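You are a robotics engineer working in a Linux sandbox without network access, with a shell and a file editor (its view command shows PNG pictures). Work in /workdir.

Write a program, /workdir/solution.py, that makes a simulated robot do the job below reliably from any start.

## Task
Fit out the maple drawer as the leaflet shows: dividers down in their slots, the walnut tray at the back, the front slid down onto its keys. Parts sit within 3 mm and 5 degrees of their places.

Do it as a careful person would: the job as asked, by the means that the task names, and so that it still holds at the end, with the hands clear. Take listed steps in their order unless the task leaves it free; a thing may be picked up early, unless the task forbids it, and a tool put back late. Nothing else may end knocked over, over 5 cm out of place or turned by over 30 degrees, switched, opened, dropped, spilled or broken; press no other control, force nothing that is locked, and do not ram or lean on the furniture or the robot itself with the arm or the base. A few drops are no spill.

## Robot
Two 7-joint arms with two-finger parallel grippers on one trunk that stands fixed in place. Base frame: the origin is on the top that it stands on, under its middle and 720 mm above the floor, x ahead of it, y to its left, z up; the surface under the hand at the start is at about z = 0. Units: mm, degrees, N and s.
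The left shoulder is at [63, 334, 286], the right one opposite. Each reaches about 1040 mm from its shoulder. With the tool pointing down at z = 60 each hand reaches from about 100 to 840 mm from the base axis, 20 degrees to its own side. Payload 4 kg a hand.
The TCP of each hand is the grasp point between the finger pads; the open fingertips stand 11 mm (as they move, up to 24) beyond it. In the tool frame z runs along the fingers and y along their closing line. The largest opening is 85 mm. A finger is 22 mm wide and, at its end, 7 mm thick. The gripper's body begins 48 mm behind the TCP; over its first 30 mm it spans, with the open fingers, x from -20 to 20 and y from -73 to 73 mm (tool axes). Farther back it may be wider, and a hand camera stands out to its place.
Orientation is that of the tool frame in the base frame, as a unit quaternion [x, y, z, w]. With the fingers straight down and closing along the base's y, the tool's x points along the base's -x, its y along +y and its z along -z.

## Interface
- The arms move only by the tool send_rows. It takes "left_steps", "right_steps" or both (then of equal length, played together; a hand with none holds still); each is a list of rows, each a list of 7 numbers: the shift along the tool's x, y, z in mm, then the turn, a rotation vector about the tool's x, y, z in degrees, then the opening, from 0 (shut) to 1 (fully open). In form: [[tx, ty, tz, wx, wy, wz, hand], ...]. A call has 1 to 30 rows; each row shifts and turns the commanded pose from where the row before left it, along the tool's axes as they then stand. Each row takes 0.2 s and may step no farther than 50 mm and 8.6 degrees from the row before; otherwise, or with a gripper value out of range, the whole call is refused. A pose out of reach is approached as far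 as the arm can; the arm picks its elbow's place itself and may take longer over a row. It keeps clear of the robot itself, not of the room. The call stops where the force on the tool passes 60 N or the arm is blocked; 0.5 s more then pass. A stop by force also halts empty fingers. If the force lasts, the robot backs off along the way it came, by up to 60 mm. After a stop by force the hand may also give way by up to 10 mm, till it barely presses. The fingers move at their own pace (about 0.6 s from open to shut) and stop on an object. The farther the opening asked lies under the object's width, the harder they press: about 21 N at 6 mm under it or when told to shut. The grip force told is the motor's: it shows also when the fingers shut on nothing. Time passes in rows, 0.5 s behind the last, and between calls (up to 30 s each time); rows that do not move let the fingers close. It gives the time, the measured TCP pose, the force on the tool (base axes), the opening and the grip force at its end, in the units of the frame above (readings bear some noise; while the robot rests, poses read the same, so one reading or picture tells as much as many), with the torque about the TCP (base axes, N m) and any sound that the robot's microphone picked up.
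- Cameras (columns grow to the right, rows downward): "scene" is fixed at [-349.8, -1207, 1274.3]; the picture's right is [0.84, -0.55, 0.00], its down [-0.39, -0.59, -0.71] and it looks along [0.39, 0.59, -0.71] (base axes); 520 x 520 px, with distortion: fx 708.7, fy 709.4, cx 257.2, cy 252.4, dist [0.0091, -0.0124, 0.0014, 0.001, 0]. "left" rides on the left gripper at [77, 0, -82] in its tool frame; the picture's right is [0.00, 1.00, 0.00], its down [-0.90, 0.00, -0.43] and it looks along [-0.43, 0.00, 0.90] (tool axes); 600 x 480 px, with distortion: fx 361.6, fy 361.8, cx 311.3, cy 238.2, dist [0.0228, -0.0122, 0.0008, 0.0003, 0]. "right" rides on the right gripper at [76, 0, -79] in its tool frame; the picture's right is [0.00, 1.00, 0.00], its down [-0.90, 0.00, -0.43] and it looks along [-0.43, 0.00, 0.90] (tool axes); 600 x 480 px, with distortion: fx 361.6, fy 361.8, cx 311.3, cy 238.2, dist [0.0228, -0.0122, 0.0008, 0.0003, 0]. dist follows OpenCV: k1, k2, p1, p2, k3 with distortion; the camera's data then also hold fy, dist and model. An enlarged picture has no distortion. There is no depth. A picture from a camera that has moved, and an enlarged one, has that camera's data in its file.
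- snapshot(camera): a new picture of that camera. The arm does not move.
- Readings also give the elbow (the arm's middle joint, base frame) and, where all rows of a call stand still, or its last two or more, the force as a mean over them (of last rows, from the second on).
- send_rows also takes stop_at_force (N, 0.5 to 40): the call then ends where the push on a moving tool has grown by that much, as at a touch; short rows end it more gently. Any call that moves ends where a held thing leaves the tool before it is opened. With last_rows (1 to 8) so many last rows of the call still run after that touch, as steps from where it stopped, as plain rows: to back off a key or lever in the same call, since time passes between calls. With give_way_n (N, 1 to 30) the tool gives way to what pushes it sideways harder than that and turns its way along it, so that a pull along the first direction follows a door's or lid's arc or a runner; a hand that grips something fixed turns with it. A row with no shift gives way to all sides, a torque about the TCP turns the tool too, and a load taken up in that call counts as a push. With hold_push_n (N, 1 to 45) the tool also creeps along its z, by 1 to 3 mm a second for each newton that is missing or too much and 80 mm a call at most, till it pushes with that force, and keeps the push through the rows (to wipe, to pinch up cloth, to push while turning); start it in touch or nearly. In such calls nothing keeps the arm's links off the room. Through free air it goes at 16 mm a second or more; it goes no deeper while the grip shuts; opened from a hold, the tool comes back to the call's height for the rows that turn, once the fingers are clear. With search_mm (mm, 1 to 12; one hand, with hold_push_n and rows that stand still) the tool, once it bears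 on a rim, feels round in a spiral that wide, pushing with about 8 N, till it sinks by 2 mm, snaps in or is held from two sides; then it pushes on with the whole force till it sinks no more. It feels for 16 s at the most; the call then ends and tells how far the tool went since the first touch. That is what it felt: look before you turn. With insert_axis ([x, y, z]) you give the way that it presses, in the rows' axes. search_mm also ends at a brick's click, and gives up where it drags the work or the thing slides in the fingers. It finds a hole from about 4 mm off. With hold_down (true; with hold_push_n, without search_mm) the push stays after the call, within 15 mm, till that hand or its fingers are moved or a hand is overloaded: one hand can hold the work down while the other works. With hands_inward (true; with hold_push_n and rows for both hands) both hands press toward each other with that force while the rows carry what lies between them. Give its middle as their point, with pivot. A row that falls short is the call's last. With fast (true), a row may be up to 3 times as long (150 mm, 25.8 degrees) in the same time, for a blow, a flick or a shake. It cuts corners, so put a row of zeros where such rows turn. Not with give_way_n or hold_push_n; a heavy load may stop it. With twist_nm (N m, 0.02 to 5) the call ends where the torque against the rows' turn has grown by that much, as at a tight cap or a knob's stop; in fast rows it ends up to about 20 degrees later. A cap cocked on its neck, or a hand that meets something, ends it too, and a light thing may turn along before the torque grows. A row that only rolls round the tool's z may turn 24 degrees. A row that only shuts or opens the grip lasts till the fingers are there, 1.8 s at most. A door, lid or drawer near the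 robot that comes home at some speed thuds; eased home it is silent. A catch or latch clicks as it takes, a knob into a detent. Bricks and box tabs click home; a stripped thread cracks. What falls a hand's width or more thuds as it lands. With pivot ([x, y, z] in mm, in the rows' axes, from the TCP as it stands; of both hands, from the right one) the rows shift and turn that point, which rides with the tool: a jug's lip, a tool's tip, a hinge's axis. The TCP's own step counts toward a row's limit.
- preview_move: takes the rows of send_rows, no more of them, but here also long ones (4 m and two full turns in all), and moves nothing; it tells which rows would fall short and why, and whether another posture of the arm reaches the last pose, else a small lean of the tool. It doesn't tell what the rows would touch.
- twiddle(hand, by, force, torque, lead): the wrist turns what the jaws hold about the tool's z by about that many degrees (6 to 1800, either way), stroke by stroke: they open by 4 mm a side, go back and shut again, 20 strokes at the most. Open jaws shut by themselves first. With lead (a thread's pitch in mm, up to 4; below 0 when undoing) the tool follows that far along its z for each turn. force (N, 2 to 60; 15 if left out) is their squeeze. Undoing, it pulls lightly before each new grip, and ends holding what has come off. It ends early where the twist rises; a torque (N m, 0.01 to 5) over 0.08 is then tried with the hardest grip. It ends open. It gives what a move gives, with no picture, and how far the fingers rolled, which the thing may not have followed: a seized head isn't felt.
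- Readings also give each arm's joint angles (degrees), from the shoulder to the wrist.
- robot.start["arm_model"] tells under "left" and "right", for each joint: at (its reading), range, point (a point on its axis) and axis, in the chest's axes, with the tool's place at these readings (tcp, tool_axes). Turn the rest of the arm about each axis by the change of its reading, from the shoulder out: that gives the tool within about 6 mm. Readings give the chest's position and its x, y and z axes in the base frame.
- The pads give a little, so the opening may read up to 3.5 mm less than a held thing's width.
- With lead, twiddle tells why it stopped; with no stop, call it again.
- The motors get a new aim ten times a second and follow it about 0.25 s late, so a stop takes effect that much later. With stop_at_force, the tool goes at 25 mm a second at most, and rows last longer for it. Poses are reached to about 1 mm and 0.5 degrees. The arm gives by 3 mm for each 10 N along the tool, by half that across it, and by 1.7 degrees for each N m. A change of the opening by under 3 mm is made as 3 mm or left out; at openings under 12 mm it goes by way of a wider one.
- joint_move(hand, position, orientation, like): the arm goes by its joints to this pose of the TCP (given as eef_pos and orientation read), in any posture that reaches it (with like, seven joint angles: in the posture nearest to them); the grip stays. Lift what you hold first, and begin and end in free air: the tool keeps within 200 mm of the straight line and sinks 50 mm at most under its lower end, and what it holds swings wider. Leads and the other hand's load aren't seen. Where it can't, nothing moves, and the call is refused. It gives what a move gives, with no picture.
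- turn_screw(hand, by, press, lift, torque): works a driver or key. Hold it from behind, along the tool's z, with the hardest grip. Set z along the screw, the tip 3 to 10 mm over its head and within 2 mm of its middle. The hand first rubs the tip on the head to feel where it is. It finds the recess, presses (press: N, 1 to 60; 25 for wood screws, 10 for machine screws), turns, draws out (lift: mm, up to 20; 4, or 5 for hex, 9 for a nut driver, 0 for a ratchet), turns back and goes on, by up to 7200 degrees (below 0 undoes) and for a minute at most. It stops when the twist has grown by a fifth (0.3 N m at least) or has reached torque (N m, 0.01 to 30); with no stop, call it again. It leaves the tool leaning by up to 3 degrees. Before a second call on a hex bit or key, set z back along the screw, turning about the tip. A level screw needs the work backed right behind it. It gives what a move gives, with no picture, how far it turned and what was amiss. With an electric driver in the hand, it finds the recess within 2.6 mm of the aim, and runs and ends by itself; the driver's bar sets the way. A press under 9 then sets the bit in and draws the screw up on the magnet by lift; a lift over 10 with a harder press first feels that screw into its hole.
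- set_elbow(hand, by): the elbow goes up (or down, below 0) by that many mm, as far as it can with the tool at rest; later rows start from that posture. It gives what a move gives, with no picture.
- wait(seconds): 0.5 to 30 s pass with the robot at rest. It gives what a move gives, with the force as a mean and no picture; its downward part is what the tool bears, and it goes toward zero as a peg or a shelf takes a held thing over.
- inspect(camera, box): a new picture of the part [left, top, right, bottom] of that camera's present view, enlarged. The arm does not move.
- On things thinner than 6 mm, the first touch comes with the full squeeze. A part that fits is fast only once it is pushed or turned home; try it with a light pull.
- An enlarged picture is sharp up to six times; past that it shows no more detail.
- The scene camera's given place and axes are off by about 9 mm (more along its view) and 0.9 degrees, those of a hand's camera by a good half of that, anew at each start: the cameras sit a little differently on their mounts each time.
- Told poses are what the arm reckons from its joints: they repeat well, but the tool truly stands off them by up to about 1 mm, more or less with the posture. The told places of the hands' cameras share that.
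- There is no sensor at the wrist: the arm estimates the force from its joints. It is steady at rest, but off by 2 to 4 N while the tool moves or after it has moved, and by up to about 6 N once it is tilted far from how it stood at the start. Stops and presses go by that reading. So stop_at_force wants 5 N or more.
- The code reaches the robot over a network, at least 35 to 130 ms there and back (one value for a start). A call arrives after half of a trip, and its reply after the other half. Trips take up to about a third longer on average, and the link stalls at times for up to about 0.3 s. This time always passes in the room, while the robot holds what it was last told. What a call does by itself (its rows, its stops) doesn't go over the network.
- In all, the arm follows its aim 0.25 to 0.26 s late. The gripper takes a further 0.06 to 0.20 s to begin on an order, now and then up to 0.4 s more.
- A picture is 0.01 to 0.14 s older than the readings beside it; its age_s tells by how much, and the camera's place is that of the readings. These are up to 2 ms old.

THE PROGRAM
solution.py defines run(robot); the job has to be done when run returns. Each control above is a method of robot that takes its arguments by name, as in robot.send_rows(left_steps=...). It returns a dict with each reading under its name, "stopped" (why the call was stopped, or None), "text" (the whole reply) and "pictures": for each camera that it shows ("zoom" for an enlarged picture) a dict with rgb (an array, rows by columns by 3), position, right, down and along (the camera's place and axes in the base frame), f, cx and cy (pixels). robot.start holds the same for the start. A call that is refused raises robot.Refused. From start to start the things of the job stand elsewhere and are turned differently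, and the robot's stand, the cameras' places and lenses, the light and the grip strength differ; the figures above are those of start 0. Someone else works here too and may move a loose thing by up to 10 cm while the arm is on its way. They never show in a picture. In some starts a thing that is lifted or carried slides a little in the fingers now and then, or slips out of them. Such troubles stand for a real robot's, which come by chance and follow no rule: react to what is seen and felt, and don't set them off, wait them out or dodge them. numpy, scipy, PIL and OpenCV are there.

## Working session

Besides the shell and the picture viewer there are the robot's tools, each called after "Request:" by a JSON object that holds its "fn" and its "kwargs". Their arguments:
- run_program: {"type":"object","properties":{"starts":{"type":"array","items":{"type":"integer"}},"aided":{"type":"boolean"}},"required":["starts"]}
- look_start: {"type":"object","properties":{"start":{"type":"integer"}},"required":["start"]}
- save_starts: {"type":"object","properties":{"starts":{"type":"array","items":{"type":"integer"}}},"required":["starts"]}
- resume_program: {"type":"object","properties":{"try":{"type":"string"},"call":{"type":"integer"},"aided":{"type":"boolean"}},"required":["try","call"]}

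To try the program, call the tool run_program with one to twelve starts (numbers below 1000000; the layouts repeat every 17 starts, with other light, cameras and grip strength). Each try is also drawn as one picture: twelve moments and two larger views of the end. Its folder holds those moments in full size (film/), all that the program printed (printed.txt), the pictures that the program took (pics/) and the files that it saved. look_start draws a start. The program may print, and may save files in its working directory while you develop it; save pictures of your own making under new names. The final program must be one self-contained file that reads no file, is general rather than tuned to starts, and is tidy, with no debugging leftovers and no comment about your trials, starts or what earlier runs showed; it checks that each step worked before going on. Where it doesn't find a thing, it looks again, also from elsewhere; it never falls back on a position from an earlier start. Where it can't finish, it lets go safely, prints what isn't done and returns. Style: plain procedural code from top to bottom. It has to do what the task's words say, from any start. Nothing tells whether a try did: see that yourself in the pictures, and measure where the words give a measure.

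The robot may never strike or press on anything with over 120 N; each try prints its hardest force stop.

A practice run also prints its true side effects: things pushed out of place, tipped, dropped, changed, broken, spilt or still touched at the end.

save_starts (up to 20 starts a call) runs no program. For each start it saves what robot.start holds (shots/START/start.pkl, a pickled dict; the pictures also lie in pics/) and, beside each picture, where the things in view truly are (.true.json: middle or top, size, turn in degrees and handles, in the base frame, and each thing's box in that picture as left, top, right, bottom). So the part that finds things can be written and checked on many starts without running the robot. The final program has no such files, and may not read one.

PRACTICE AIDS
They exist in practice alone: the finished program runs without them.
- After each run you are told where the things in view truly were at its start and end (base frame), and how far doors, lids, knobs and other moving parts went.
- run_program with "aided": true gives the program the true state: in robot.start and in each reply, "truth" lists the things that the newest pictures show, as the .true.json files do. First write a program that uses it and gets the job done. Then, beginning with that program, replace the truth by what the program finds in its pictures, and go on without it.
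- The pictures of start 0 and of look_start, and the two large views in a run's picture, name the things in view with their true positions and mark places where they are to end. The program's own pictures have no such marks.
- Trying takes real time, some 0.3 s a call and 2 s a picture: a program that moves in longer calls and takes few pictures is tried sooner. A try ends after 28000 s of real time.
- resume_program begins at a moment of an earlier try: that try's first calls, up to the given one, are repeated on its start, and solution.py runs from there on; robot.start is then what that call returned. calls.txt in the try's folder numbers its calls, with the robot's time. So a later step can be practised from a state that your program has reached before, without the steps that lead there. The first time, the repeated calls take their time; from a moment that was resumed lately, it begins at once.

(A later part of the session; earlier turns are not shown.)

```bash
cd /workdir; cat src/c_motion.py src/d_finding.py
```

```text
# ---------------------------------------------------------------- moving

def tip(opening):
    """How far the fingertips stand beyond the TCP."""
    return 24.7 - (opening - 10.7) ** 2 / 405


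def gripper_outline(opening):
    """Points on the outside of the gripper, its camera and the wrist, in the tool's frame."""
    half, end = opening / 2, tip(opening)
    edge = np.array([(11, half, end), (11, half + 7, end), (11, half + 7, end - 5.5), (11, half + 13.5, end - 6.5),
                     (11, half + 13.5, end - 37.5), (14, half + 29, end - 43), (14, half + 30.5, end - 47),
                     (14, 62 + half / 4, -63), (38, 45, -110), (45, 45, -220)])
    edge = np.vstack([np.linspace(a, b, 2 + int(min(8, norm(b - a) / 4))) for a, b in zip(edge, edge[1:])])
    points = [edge * [x, y, 1] for x in (-1, -0.5, 0, 0.5, 1) for y in (-1, 1)]
    camera = [(x, y, -60) for x in np.linspace(50, 100, 6) for y in np.linspace(-45, 45, 10)]
    return np.vstack(points + [camera])


def gripper_blocks(opening):
    """The blocks that the gripper and the wrist fill, in the tool's frame; the camera's is the last."""
    half, end = opening / 2, tip(opening)
    blocks = [((-38, -45, -160), (38, 45, -48)), ((-48, -48, -330), (48, 48, -160))]
    for reach, inner, outer, back, ahead in ((11.5, half - 0.8, half + 14, end - 39, end + 1),
                                             (16, half - 1, half + 36, end - 64, end - 37),
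                                             (20, 0, 65 + half / 4, -85, end - 62)):
        blocks += [((-reach, inner, back), (reach, outer, ahead)), ((-reach, -outer, back), (reach, -inner, ahead))]
    return np.array(blocks + [((38, -45, -130), (100, 45, -60))], float)


def new_hand(name, side):
    """A hand's pose is the one last commanded; mount is how its camera really sits."""
    return SimpleNamespace(name=name, side=side, shoulder=np.array([60.0, side * 330, 286]), parent=None,
                           pose=np.eye(4), opening=85, mount=np.eye(4), offsets=[np.zeros(6)], parked=False)


def place_of(thing):
    """A thing's pose is given in the frame of its parent: the hand or the part that bears it, if any."""
    return thing.pose if thing.parent is None else place_of(thing.parent) @ thing.pose


def put(thing, place):
    thing.pose = place if thing.parent is None else inv(place_of(thing.parent)) @ place


def obstacles(job, *but):
    return [(t.shape.blocks, place_of(t)) for t in job.things if not t.lost and all(t is not b for b in but)]


def load_of(job, hand):
    """The corners of what a hand carries, in the tool's frame."""
    return [corner for t in job.things if t.parent is hand for corner in carry(t.pose, corners_of(t.shape.blocks))]


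def told(job, hand, name):
    return job.reply[f'{hand.name}_{name}']


def told_pose(job, hand):
    return frame(Rotation.from_quat(told(job, hand, 'orientation')).as_matrix(), told(job, hand, 'eef_pos'))


def measured(job, hand):
    """The hand's last reading, less the steady offset between readings and the camera's told place."""
    pose, offset = told_pose(job, hand), np.mean(hand.offsets[-6:], 0)
    return frame(shift(0, 0, 0, *offset[3:])[:3, :3] @ pose[:3, :3], pose[:3, 3] + offset[:3])


def between(start, end, step=48.0):
    """Poses on the straight way from start to end, a row apart, without the start."""
    spin = numbers(inv(start) @ end)[3:]
    way = end[:3, 3] - start[:3, 3]
    count = int(max(1, np.ceil(norm(way) / step), np.ceil(norm(spin) / 8.4)))
    return [frame(start[:3, :3] @ shift(0, 0, 0, *(spin * k / count))[:3, :3], start[:3, 3] + way * k / count)
            for k in range(1, count + 1)]


def follow(job, hand, poses, step=48.0, **options):
    """Send the hand through the poses. Tells whether it went all the way."""
    poses = [pose for a, b in zip([hand.pose] + poses, poses) for pose in between(a, b, step)]
    hand.parked = False
    for first in range(0, len(poses), 30):
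        chain = [hand.pose] + poses[first:first + 30]
        rows = [[*map(float, numbers(inv(a) @ b)), hand.opening / 85] for a, b in zip(chain, chain[1:])]
        job.reply = job.robot.send_rows(**{hand.name + '_steps': rows}, **options)
        hand.pose = chain[-1]
        if job.reply['stopped'] or 'out of reach' in job.reply['text']:
            log('STOP', (job.reply['stopped'] or '')[:75], [l[:150] for l in job.reply['text'].split('\n') if 'reach' in l or 'meet' in l]) #dev
            hand.pose = measured(job, hand)
            return False
    return True


def move(job, hand, target, step=48.0, rest=0, **options):
    return follow(job, hand, [target] * (1 + rest), step, **options)


def set_fingers(job, hand, opening):
    hand.opening = opening
    move(job, hand, hand.pose, rest=1)


def bearing(hand, spot):
    way = spot - hand.shoulder
    return np.degrees(np.arctan2(way[1], way[0]))


def posture(hand, pose):
    """The arm at this pose with its elbow up: wrist from shoulder, joint angles, wrist bend and turn."""
    wrist = pose[:3, 3] - 309.5 * pose[:3, 2] - hand.shoulder
    span = min(max(norm(wrist), 120), 734)
    swing = np.arctan2(wrist[1], wrist[0])
    upper = np.arctan2(norm(wrist[:2]), wrist[2]) - np.arccos((421 ** 2 + span ** 2 - 314 ** 2) / (842 * span))
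    elbow = np.arccos((span ** 2 - 421 ** 2 - 314 ** 2) / (842 * 314))
    tool = Rotation.from_euler('ZY', [swing, upper + elbow]).as_matrix().T @ pose[:3, :3]
    roll, turn = np.arctan2(tool[1, 2], tool[0, 2]), np.arctan2(-tool[2, 1], tool[2, 0])
    bend = np.arctan2(norm(tool[:2, 2]), tool[2, 2])
    joints = np.degrees([-hand.side * swing, upper, 0, elbow, hand.side * roll, bend, hand.side * turn])
    return SimpleNamespace(wrist=wrist, joints=joints, bend=joints[5], turn=abs(joints[6]))


def strain(hand, pose):
    """Zero where the arm is at ease; grows as the pose nears or passes the ends of its joints."""
    arm = posture(hand, pose)
    excess = [256 - norm(arm.wrist), norm(arm.wrist) - 715, 150 - norm(arm.wrist[:2]), 140 - arm.wrist[2] - 286,
              2 * (arm.bend - 110), 15 - arm.bend, (arm.turn - 145) / 4, 3 * (arm.turn - 166)]
    return sum(value for value in excess if value > 0)


def easiest(hand, poses):
    return min(poses, key=lambda pose: strain(hand, pose) + posture(hand, pose).turn / 100)


def within_reach(hand, pose):
    """The pose, moved level toward the shoulder or away from it as far as the arm needs."""
    wrist, out = posture(hand, pose).wrist, (pose[:3, 3] - hand.shoulder)[:2]
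    out = out / norm(out)
    ahead = wrist[:2] @ out
    near, far = np.sqrt(np.maximum(np.array([266, 718]) ** 2 - wrist @ wrist + ahead ** 2, 160 ** 2))
    return shift(*(out * (np.clip(ahead, near, far) - ahead))) @ pose


def heading(pose):
    """How far a hand is turned about the upright, whatever its lean."""
    return np.degrees(np.arctan2(-pose[1, 0] - pose[0, 1], pose[1, 1] - pose[0, 0]))


def route(job, hand, target, spin, power):
    """Poses to the target: up, across above all things, and down. A high power rights the hand on the way."""
    start, load = hand.pose, load_of(job, hand)
    standing = [t for t in job.things if not t.lost and t.parent is not hand and t.parent is not hand.other]
    safe = max([carry(place_of(t), corners_of(t.shape.blocks))[:, 2].max() + 15 for t in standing] + [100 if load else 150])
    points = np.vstack(load + [gripper_outline(hand.opening)])
    ends = [shift(z=max(0, safe - carry(pose, points)[:, 2].min())) @ pose for pose in (start, target)]
    leans = [numbers(shift(rz=-heading(pose)) @ pose @ DOWN)[3:] for pose in ends]
    way = ends[1][:3, 3] - ends[0][:3, 3]
    count = max(norm(way) / (30 if load else 45), np.hypot(spin, power * norm(leans[1] - leans[0])) / 7.5)
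    poses = []
    for part in np.linspace(0, 1, int(count) + 2):
        lean = leans[0] * (1 - part) ** power + leans[1] * part ** power
        pose = shift(*(ends[0][:3, 3] + way * part), rz=heading(start) + spin * part) @ shift(0, 0, 0, *lean) @ DOWN
        placed = carry(pose, points)
        pose[2, 3] += max(0, safe - placed[:, 2].min())
        if load and np.ptp(load, axis=0).max() > 200 and abs(spin) + norm(way) > 60:
            pose[0, 3] = np.clip(pose[0, 3], 290, 400)
        poses.append(within_reach(hand, pose))
    return [within_reach(hand, ends[0])] + poses + [within_reach(hand, ends[1]), target]


def unwind(job, hand):
    """Bring the elbow back up and the shoulder back round if they have drifted. Tells whether it did."""
    joints = posture(hand, hand.pose).joints
    if np.abs(told(job, hand, 'joint angles') - joints)[[0, 2]].max() < 45 or job.reply['stopped']:
        return False
    try:
        job.reply = job.robot.joint_move(hand=hand.name, position=told(job, hand, 'eef_pos'),
                                         orientation=told(job, hand, 'orientation'), like=joints.tolist())
    except job.robot.Refused:
        return False
    log('unwind', told(job, hand, 'joint angles'), joints.round(), numbers(inv(hand.pose) @ measured(job, hand)), job.reply['stopped']) #dev
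    hand.pose = measured(job, hand)
    return not job.reply['stopped']


def travel(job, hand, target):
    """Go to a pose by the way that suits the wrist best. Tells whether the hand got there."""
    for _ in range(2):
        spin = wrap(heading(target) - heading(hand.pose))
        routes = [route(job, hand, target, turn, power)
                  for turn in (spin, spin - np.copysign(360, spin)) for power in (1, 3)]
        poses = min(routes, key=lambda poses: len(poses) + sum(strain(hand, pose) for pose in poses))
        arrived = follow(job, hand, poses + [target] * 2)
        log('travel', hand.name, target[:3, 3].round(), round(heading(target)), arrived, told(job, hand, 'joint angles')) #dev
        if not unwind(job, hand):
            return arrived
        if arrived:
            return move(job, hand, target, rest=2)
    return False


def tool_pose(x, y, z, yaw, pitch=0.0):
    """Fingers down; at yaw 180 the camera is on the far side of the hand."""
    return shift(x, y, z, rz=yaw) @ DOWN @ shift(ry=pitch)


def view_pose(spot, yaw, distance, pitch=0.0):
    """The hand's pose that has the spot a little above the middle of its picture."""
    pose = tool_pose(0, 0, 0, yaw, pitch)
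    pose[:3, 3] = spot - carry(pose @ MOUNT, distance * np.array([0, -0.15, 0.99]))
    return pose


def park(job, hand):
    """Take a hand to the side, from where its camera sees aslant what is carried over the box."""
    if not hand.parked:
        box, y = job.box.pose, hand.side * 570
        poses = [tool_pose(x, y, 290, np.degrees(np.arctan2(box[1, 3] - y, box[0, 3] - x)), -32) for x in range(200, 501, 50)]
        if not load_of(job, hand):
            hand.opening = 85
        travel(job, hand, min(poses, key=lambda pose: abs((heading(pose) - yaw_of(box)) % 90 - 45) + 3 * strain(hand, pose)))
        hand.parked = True


def look(job, hand, spot=None, span=0):
    """A view from the hand's camera where it stands; if a spot is given, of so many mm about it."""
    if spot is None:
        view = make_view(job.robot.snapshot(camera=hand.name)['pictures'][hand.name])
    else:
        seen = carry(inv(hand.pose @ MOUNT), spot)
        size = np.array([1, 0.8]) * np.clip(360 * span / seen[2], 110, 600)
        corner = np.clip(360 * seen[:2] / seen[2] + [300, 240] - size / 2, 0, [600, 480] - size)
        box = np.r_[corner, corner + size].astype(int).tolist()
        view = make_view(job.robot.inspect(camera=hand.name, box=box)['pictures']['zoom'])
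    reading = told_pose(job, hand)
    hand.offsets.append(np.r_[view.hand[:3, 3] - reading[:3, 3], numbers(view.hand @ inv(reading))[3:]])
    hand.pose = view.hand
    view.blockers = [(gripper_blocks(told(job, hand, 'opening'))[:-1], hand.pose),
                     (gripper_blocks(told(job, hand.other, 'opening')), hand.other.pose)]
    view.told, view.eye = view.eye, view.eye @ hand.mount
    note(view, hand) #dev
    return view


# ---------------------------------------------------------------- finding the things

GOOD_SCORE = 0.42
TABLE = (np.array([[(-900, -1500, -90), (1500, 1500, 0)]], float), np.eye(4))
LEAFLET = (np.array([[(x, -380, 0), (800, 350, z)] for x, z in ((580, 80), (615, 170), (655, 270))], float), np.eye(4))
TRUNK = (np.array([[(-200, -170, 0), (130, 170, 400)]], float), np.eye(4))
TABLE_SPOTS = [np.array([x, y, 40.0]) for y in range(-500, 501, 200) for x in (250, 450)]


def new_thing(job, kind, pose, lost=False):
    thing = SimpleNamespace(kind=kind, shape=SHAPES[kind], pose=pose, parent=None, lost=lost, seated=False, tumbled=False)
    job.things.append(thing)
    return thing


def middle_of(thing):
    return carry(place_of(thing), [0, 0, -thing.shape.size[2] / 2])


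def free_hand(job, spot):
    """The empty hand on the side of the spot, with the other one out of its way."""
    hand = min(job.hands, key=lambda hand: (bool(load_of(job, hand)), -hand.side * spot[1]))
    park(job, hand.other)
    hand.opening = 85
    return hand


def survey(job, hand, x, y):
    travel(job, hand, tool_pose(x, y, 490, 180))
    return look(job, hand)


def look_around(job, hand, spot, distance):
    """Views of a spot from four sides."""
    views = []
    for turn, pitches in ((90, (0, -15)), (0, (0, -10)), (0, (30, 20, -25)), (-90, (0, -15))):
        poses = [view_pose(spot, bearing(hand, spot) + 180 + hand.side * turn, distance, pitch) for pitch in pitches]
        travel(job, hand, within_reach(hand, min(poses, key=lambda pose: strain(hand, pose))))
        views.append(look(job, hand))
    return views


def refit(job, views, thing, spread, doubt):
    """Fit a thing anew near where it is taken to be, and give the score. A poor fit changes nothing."""
    guess, others = place_of(thing), obstacles(job, thing)
    pose, score = settle(views, thing.shape, guess, spread, others, 600 + 60 * int(max(spread)))
    pose = refine(views, thing.shape, pose, doubt, others, guess)
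    log('refit', thing.kind, round(score, 2), numbers(inv(guess) @ pose)) #dev
    show(views[-1], [(thing.shape, pose, others)], thing.kind) #dev
    if score > GOOD_SCORE - 0.07:
        put(thing, pose)
    return score


def still_there(job, views, thing):
    """Follow a thing that may have been pushed along the table; it is lost if its place shows empty."""
    others = obstacles(job, thing)
    shown = sum(len(in_sight(view, thing.shape, place_of(thing), others)[0]) for view in views)
    if not thing.lost and shown > 0.15 * len(thing.shape.points) * len(views):
        thing.lost = refit(job, views, thing, (12, 12, 0.5, 0, 0, 2), (9, 9, 0.5, 0.1, 0.1, 2)) < GOOD_SCORE
    return not thing.lost


def calibrate(job, hand, view):
    """Find the box, and from its looks from several sides how the camera really sits on the hand."""
    shape = SHAPES['box']
    corners = corners_of([((-150, -125, -40), (150, 125, 0))])
    box, score = locate(view, shape, 85, spread=(6, 6, 12, 0, 0, 1.5))
    log('box', score, numbers(box)) #dev
    if score < GOOD_SCORE:
        return False
    box, sights = level(box, 85), []
    views = look_around(job, hand, box[:3, 3], 340)
    for view in views:
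        pose, _ = settle([view], shape, box, (20, 20, 14, 1, 1, 2), tries=3000)
        pose, _ = settle([view], shape, pose, (4, 4, 6, 1.5, 1.5, 0.7))
        sights.append(inv(view.eye) @ refine([view], shape, pose, (20, 20, 20, 3, 3, 3)))

    def misfit(guess):
        mount, place = shift(*guess[:6]), box @ shift(*guess[6:])
        gaps = [(carry(view.told @ mount @ sight, corners) - carry(place, corners)).ravel() * 300 / sight[2, 3]
                for view, sight in zip(views, sights)]
        return np.concatenate(gaps + [guess[:3] / 20, guess[3:6] / 2, guess[8:11] * [1.0, 4, 4]])

    result = least_squares(misfit, np.zeros(12))
    log('calib', hand.name, result.x, result.fun.std()) #dev
    if result.fun.std() > 0.6:
        return False
    hand.mount = shift(*result.x[:6])
    box = box @ shift(*result.x[6:])
    for view in views:
        view.eye = view.told @ hand.mount
    job.box.pose = max((box, box @ HALF_TURN), key=lambda pose: score_of(views, shape, pose))
    job.box.lost = False
    return True


def find_box(job, hand):
    """Find the box again after it was moved."""
    old = job.box.pose
    for dx, dy in ((0, 0), (0, 90), (0, -90), (-90, 0)):
        spot = old[:3, 3] + [dx, dy, 0]
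        travel(job, hand, within_reach(hand, view_pose(spot, bearing(hand, spot) + 180, 480)))
        views = [look(job, hand)]
        carried = [(t.shape.blocks, place_of(t)) for t in job.things if t.parent is hand]
        pose, score = locate(views[0], job.box.shape, 85, carried)
        log('BOX again', score, numbers(inv(old) @ pose)) #dev
        if score > GOOD_SCORE - 0.07:
            job.box.pose, job.box.lost = min((pose, pose @ HALF_TURN), key=lambda pose: -pose[:3, 0] @ old[:3, 0]), False
            if still_there(job, views, job.box):
                return
    raise RuntimeError('the box is not to be seen')


def find_rack(job, hand, number, view):
    """Find a rack by the parts that stand in it, and take a closer look at it."""
    members = RACKS[number].members
    group = group_shape([(SHAPES[kind], place) for kind, place in members])
    others = obstacles(job)
    pose, score = locate(view, group, 46, others)
    log('rack', score, numbers(pose)) #dev
    if score < GOOD_SCORE - 0.07:
        return False
    views = []
    for turn in (90, -90):
        travel(job, hand, easiest(hand, [view_pose(pose[:3, 3], yaw_of(pose) + turn + a, 320) for a in (-60, -30, 0, 30, 60)]))
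        views.append(look(job, hand))
    pose, score = max((settle(views, group, pose @ turn, (3, 3, 2, 0, 0, 1), others) for turn in (np.eye(4), HALF_TURN)),
                      key=lambda entry: entry[1])
    if score < GOOD_SCORE:
        return False
    pose = refine(views, group, pose, (5, 5, 1, 0.1, 0.1, 1), others)
    log('rack', score, numbers(pose)) #dev
    for kind, place in members:
        new_thing(job, kind, pose @ place)
    job.racks.append((RACKS[number].blocks, pose))
    return True


def search(job, thing):
    """Look for a lost part around where it was last, then farther and farther off."""
    last = middle_of(thing) * [1, 1, 0] + [0, 0, 40]
    spots = [last] + sorted(TABLE_SPOTS, key=lambda spot: norm(spot - last))
    for _ in range(len(spots)):
        spot = spots.pop(0)
        hand = free_hand(job, spot)
        views = look_around(job, hand, spot, 330)
        for other in job.things:
            if other.kind in ('box', 'tray', 'front') and other.parent is None:
                still_there(job, views, other)
        if job.box.lost:
            find_box(job, hand)
        others = obstacles(job)
        pose, score = locate_anyhow(views, thing.shape, spot, thing.pose, others + job.racks, others + job.racks + [TABLE])
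        log('SEARCH', thing.kind, score, numbers(pose)); searched(job, views, thing, spot, pose, score) #dev
        if score > GOOD_SCORE - 0.04:
            thing.tumbled |= pose[2, 2] < 0.97
            thing.pose = pose @ flips(thing.shape)[2 * int(thing.kind == 'slat' and pose[2, 2] < 0)]
            if norm(middle_of(thing)[:2] - spot[:2]) < 110:
                thing.lost = False
                return
            spots.insert(0, middle_of(thing) * [1, 1, 0] + [0, 0, 40])
    raise RuntimeError(f'a {thing.kind} part is not to be seen')


def take_stock(job):
    """Each hand finds the box, and then the rack and the loose part on its side."""
    for hand, number, kind, height in zip(job.hands[::-1], (1, 0), ('tray', 'front'), (33, 107)):
        park(job, hand.other)
        if not any(calibrate(job, hand, survey(job, hand, x, hand.side * y))
                   for x, y in ((480, 90), (480, 0), (400, 0), (520, -80), (400, 180))):
            raise RuntimeError('the box is not to be seen')
        for x, y in ((490, 420), (490, 280), (420, 520), (400, 350), (520, 150)):
            view = survey(job, hand, x, hand.side * y)
            if find_rack(job, hand, number, view):
                break
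        else:
            raise RuntimeError('a rack is not to be seen')
        pose, score = locate(view, SHAPES[kind], height, obstacles(job), (5, 5, 4, 0, 0, 1.5))
        log(kind, score, numbers(pose)) #dev
        thing = new_thing(job, kind, pose if score > GOOD_SCORE else job.racks[-1][1], lost=score <= GOOD_SCORE)
        if thing.lost or not still_there(job, look_around(job, hand, middle_of(thing), 330), thing):
            search(job, thing)
```

```bash
cd /workdir; cat src/e_taking.py
```

```text
# ---------------------------------------------------------------- taking a part

def holds(thing):
    """Where the fingers can take a part: a pose on it (z inward, y across), the width there, offsets, depths."""
    length, width, height = thing.shape.size
    offsets = np.arange(8, length / 2 - 9, 8 if length < 100 else 16)
    offsets = np.r_[0, offsets, -offsets]
    if thing.kind == 'tray':
        return [(shift(y=y) @ DOWN, 8, offsets, range(10, 22, 2)) for y in (-48, 48)]
    if thing.kind == 'front':
        found = [(shift(0, -32, -52.5, rx=-90) @ shift(rz=turn), 22, [0], (14, 10)) for turn in range(0, 180, 30)]
        edge, width, depths = shift(y=-3), 22, (14, 22, 30)
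    else:
        found = [(shift(0, 3 * side, -height / 2, rx=90 * side), height, offsets, (5, 10)) for side in (-1, 1)]
        edge, depths = np.eye(4), range(10, 22, 2)
    return found + [(edge @ DOWN, width, offsets, depths), (edge @ shift(z=-height), width, offsets, depths[::2])] + [
        (edge @ shift(end * length / 2, 0, -height / 2, ry=-90 * end), width, [0], depths[::2]) for end in (-1, 1)]


def grips(thing):
    """Ways to take a part as it lies, the best first. Only a grip on its top, near the middle, is fit to seat it."""
    place, found = place_of(thing), []
    leans = {lean: shift(ry=lean) for lean in range(-60, 61, 5)}
    for hold, width, offsets, depths in holds(thing):
        _, across, inward = -(place @ hold)[2, :3]
        slope = -np.degrees(np.arctan2(across, inward)) if inward > -0.5 and abs(across) > 0.05 else 0
        for roll, lean, turn in product({0, *np.clip([slope / 2, slope], -35, 35)}, leans, (np.eye(4), HALF_TURN)):
            slant, finish = shift(rx=roll), turn @ leans[lean] @ shift(z=-tip(width))
            tilt = np.degrees(np.arccos(np.clip(-(place @ hold @ slant @ finish)[2, 2], -1, 1)))
            if tilt > 70 or (abs(lean) > 25 and tilt > abs(lean) - 1):
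                continue
            for offset, depth in product(offsets, depths):
                at, sunk = hold @ frame(np.eye(3), [offset, 0, 0]), frame(np.eye(3), [0, 0, depth]) @ finish
                fit = hold[2, 2] < -0.9 and abs(offset) <= min(40, thing.shape.size[0] / 4)
                cost = tilt / 4 + abs(lean) / 4 + abs(roll) / 2 - depth + (abs(offset) / 3 if fit else 45 + abs(abs(offset) - 36) / 2)
                deeper = frame(np.eye(3), [0, 0, width / 2 * abs(np.sin(np.radians(roll)))])
                found.append(SimpleNamespace(cost=cost, fit=fit, width=width, opening=width + 9 + abs(roll) / 3,
                                             reach=at @ slant @ deeper @ sunk, grip=at @ sunk))
    return sorted(found, key=lambda option: option.cost)


def way_back(pose):
    """The steepest way in which open fingers come off what they straddle."""
    way = np.array([0, 0, 1]) - pose[2, 1] * pose[:3, 1]
    return way / norm(way) if pose[2, 2] < -0.8 else -pose[:3, 2]


def seat_cost(job, hand, thing, grip, width, parent, seat):
    """What it costs to seat a part that is held in this way; infinite where the hand has no room."""
    final = place_of(parent) @ seat @ shift(z=STOP_SHORT.get(thing.kind, 0)) @ grip
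    room = clearance(carry(final, gripper_outline(width + 6)), obstacles(job, thing) + job.racks + [LEAFLET])
    effort = strain(hand, final) + strain(hand, shift(z=110) @ final) + posture(hand, final).turn / 100
    return effort + 5 * max(0, 3 - room) if room > 0.5 else np.inf


def choose_grip(job, hands, thing, parent, seats):
    """The hand and the grip that reach a part with ease and have room; None if there is none."""
    place = place_of(thing)
    others = obstacles(job) + job.racks + [TABLE, LEAFLET]
    if thing.parent is hands[0].other:
        others.append((gripper_blocks(told(job, thing.parent, 'opening')) + [[-2], [2]], thing.parent.pose))
    best, least = None, 150
    for option, hand in product(grips(thing), hands):
        pose = place @ option.reach
        total = option.cost + 6 * (hand.parked and not hand.other.parked)
        if option.cost > least:
            break
        total += 15 * sum(norm(pose - failed) < 9 for failed in job.failed)
        total += strain(hand, pose) + strain(hand, shift(*(110 * way_back(pose))) @ pose)
        if total > least:
            continue
        outline = carry(pose, gripper_outline(option.opening))
        room = clearance(outline, others)
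        if room < 0.5 or min(clearance(outline + gap * way_back(pose), others) for gap in (10, 25, 50)) < 0.5:
            continue
        total += 5 * max(0, 3 - room)
        if option.fit and total < least:
            total += min(60, *(seat_cost(job, hand, thing, option.grip, option.width, parent, seat) for seat in seats))
        if total < least:
            best, least = SimpleNamespace(hand=hand, **vars(option)), total
            best.note = f'room {room:.1f} turn {posture(hand, pose).turn:.0f}' #dev
    if best: log('grip', thing.kind, best.hand.name, 'fit' if best.fit else 'UNFIT', f'{best.cost:.0f}/{least:.0f} w {best.width}', numbers(DOWN @ best.grip @ shift(z=tip(best.width))).round(), best.note) #dev
    return best


def holding(job, hand, thing):
    """Whether the part is still between the fingers. If not, it is lost, and the hand rises."""
    if thing.parent is hand and told(job, hand, 'opening') < 2.5:
        log('DROPPED', thing.kind, hand.pose[:3, 3]) #dev
        let_go(job, hand, thing, 12)
        thing.lost = True
    return thing.parent is hand


def let_go(job, hand, thing, opening):
    """Open the fingers and draw them off the part."""
    if thing.parent is hand:
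        thing.pose, thing.parent = place_of(thing), None
    set_fingers(job, hand, opening)
    move(job, hand, shift(*(45 * way_back(hand.pose))) @ hand.pose, 15)


def pick(job, thing, plan):
    """Come near, look once more, feel the way down and shut the fingers. Tells whether they hold the part."""
    hand = plan.hand
    hand.opening = plan.opening
    pose = place_of(thing) @ plan.reach
    job.failed.append(pose)
    if not travel(job, hand, shift(*(110 * way_back(pose))) @ pose):
        return False
    axes = np.abs(place_of(thing)[:3, :3].T @ pose[:3, :3])
    doubt = np.r_[axes @ [0.7, 2, 0.3], axes @ [0.1, 0.05, 0.5]]
    if refit(job, [look(job, hand)], thing, 1.3 * doubt, doubt) < GOOD_SCORE - 0.07:
        return False
    pose = place_of(thing) @ plan.reach
    move(job, hand, shift(*(60 * way_back(pose))) @ pose)
    move(job, hand, pose, 5, 2, stop_at_force=10)
    if norm(measured(job, hand)[:3, 3] - pose[:3, 3]) < 4:
        set_fingers(job, hand, 0)
        log('closed', told(job, hand, 'opening'), told(job, hand, 'grip_force'), numbers(inv(pose) @ measured(job, hand)), told(job, hand, 'ft_force')) #dev
        if abs(told(job, hand, 'opening') - plan.width) < 3.5:
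            missed = numbers(inv(measured(job, hand)) @ pose) * [1, 0, 1, 0, 1, 0]
            thing.parent, thing.pose, thing.width = hand, shift(*missed) @ inv(plan.grip), plan.width
            job.failed.pop()
            return True
    let_go(job, hand, thing, plan.opening)
    return False


def lift(job, hand, thing):
    """Raise a part off what bears it, setting it level if it nearly is."""
    place = place_of(thing)
    corners = corners_of(thing.shape.blocks)
    aim = level(place) if place[2, 2] > 0.9 and abs(place[2, 1]) < 0.1 else place
    rise = 25 + (carry(place, corners) - carry(aim, corners))[:, 2].max()
    free = move(job, hand, shift(z=rise) @ aim @ inv(thing.pose), 5, stop_at_force=22)
    if holding(job, hand, thing) and not free:
        job.failed.append(hand.pose)
        let_go(job, hand, thing, thing.width + 9)
    return thing.parent is hand


def set_down(job, hand, thing):
    """Put what the hand holds on the freest spot of the table, to be looked for and taken anew."""
    points = np.vstack([carry(thing.pose, thing.shape.points[::3]), gripper_outline(thing.width + 9)[::3]])
    others = obstacles(job, thing) + job.racks + [LEAFLET, TRUNK]
    poses = [tool_pose(x, y, points[:, 2].max(), yaw)
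             for x in range(150, 551, 50) for y in range(-450, 451, 50) for yaw in range(0, 360, 30)]
    pose = min(poses, key=lambda pose: strain(hand, pose) - 3 * min(50, clearance(carry(pose, points), others)))
    log('hold: set down', numbers(pose)) #dev
    park(job, hand.other)
    if travel(job, hand, shift(z=25) @ pose):
        move(job, hand, shift(z=-5) @ pose, 4, stop_at_force=8)
    if holding(job, hand, thing):
        let_go(job, hand, thing, thing.width + 9)
    thing.lost, job.jams, job.bias = True, 0, 0


def side_views(job, hand, thing, parent):
    """Two views of a part that the other hand holds, each set right by the looks of the parent under it."""
    place, spot = place_of(thing), middle_of(thing) - [0, 0, 20]
    guess, others = place_of(parent), obstacles(job, parent)
    poses = [view_pose(spot, yaw, distance, pitch) for yaw in range(0, 360, 10) for distance in (480, 560) for pitch in (-30, -42)]
    sights = np.array([spot - (pose @ MOUNT)[:3, 3] for pose in poses]) * [1, 1, 0]
    sights /= norm(sights, axis=1, keepdims=True)
    costs = [strain(hand, pose) + posture(hand, pose).turn / 20 + max(0, 200 - hand.side * (pose[1, 3] - spot[1]))
             + max(0, abs(pose[0, 3] - 350) - 190) for pose in poses] - 50 * np.abs(sights @ place[:3, 1])
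    views = []
    for _ in range(2):
        best = costs.argmin()
        costs += 100 * np.maximum(0, sights @ sights[best] - 0.6)
        travel(job, hand, poses[best])
        view = look(job, hand, spot, max(320, thing.shape.size[0] + 70))
        watched(job, view, hand.other, thing) #dev
        seen, score = settle([view], parent.shape, guess, (3, 3, 3, 0, 0, 0.3), others, 1500)
        seen = refine([view], parent.shape, seen, (2, 2, 2, 0.05, 0.05, 0.2), others, guess)
        log('anchor', round(score, 2), (seen - guess)[:3, 3], sights[best] @ place[:3, :3]) #dev
        view.eye = guess @ inv(seen) @ view.eye
        if score > GOOD_SCORE - 0.07:
            views.append(view)
    return views


def watch(job, hand, thing, parent):
    """See how a part hangs over its parent, for it may have slid in the fingers. Tells whether it was found."""
    views, others = side_views(job, hand.other, thing, parent), obstacles(job, thing)
    place, pads = place_of(thing), hand.pose @ shift(z=tip(thing.width) - 10)
    spread = np.array([5, 1, 12, 6 * (thing.kind == 'tray'), 8, 0.3])
    starts = [(place, 0.15), (place, 0.4)] + [(pads @ shift(ry=turn) @ inv(pads) @ place, 1)
                                              for turn in (range(-60, 61, 12) if job.jams else (0, -12, 12))]
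    pose, score = max((settle(views, thing.shape, start, spread * share, others, 1500) for start, share in starts),
                      key=lambda entry: entry[1])
    if score < GOOD_SCORE - 0.07:
        return False
    pose = refine(views, thing.shape, pose, np.maximum(spread / 4, [0, 1, 0, 0, 0, 0.2]), others)
    ways = flips(thing.shape)[::{'tray': 4, 'slat': 4, 'front': 2}.get(thing.kind, 1)]
    scores = [score_of(views, thing.shape, pose @ way, others) for way in ways]
    log('SLIDE', round(score, 2), numbers(inv(place) @ pose), np.round(scores, 2)); [show(view, [(thing.shape, pose, others)], 'obs') for view in views] #dev
    if thing.tumbled and max(scores) > scores[0] + 0.03:
        pose = pose @ ways[np.argmax(scores)]
    put(thing, pose)
    return True


def hand_over(job, thing, parent, seats):
    """Hold a part out, so that the other hand can take it by its top."""
    giver, taker = thing.parent, thing.parent.other
    centre = shift(z=thing.shape.size[2] / 2)

    def effort(place):
        first = place @ inv(thing.pose)
        second = easiest(taker, [place @ shift(z=10, rz=turn) @ DOWN for turn in (0, 180)])
        wrists = [pose[:3, 3] - 310 * pose[:3, 2] for pose in (first, second)]
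        return (strain(giver, first) + strain(taker, second) + strain(taker, second @ shift(z=-110))
                + max(0, 400 - giver.side * (wrists[0][1] - wrists[1][1])) / 10
                + sum(max(0, wrist[0] - 480) for wrist in wrists) / 5
                + 20 * max(first[2, 2], second[2, 2]) + abs(place[2, 0]) * thing.shape.size[0] / 10)

    turns = Rotation.random(2500, random_state=0).as_matrix()
    place = min((frame(turn, [370, 0, 220]) @ centre for turn in turns), key=effort)
    log('hold out', effort(place), numbers(place)) #dev
    travel(job, giver, place @ inv(thing.pose))
    if not holding(job, giver, thing):
        return
    views = [look(job, giver), look(job, taker, middle_of(thing), 450)]
    refit(job, views, thing, (4, 4, 4, 15, 5, 5), (4, 4, 4, 15, 8, 8))
    plan = choose_grip(job, [taker], thing, parent, seats)
    width = thing.width
    if plan and pick(job, thing, plan):
        let_go(job, giver, thing, width + 12)
        park(job, giver)
        holding(job, taker, thing)
    else:
        park(job, taker)
        set_fingers(job, giver, 0)
        holding(job, giver, thing)
```

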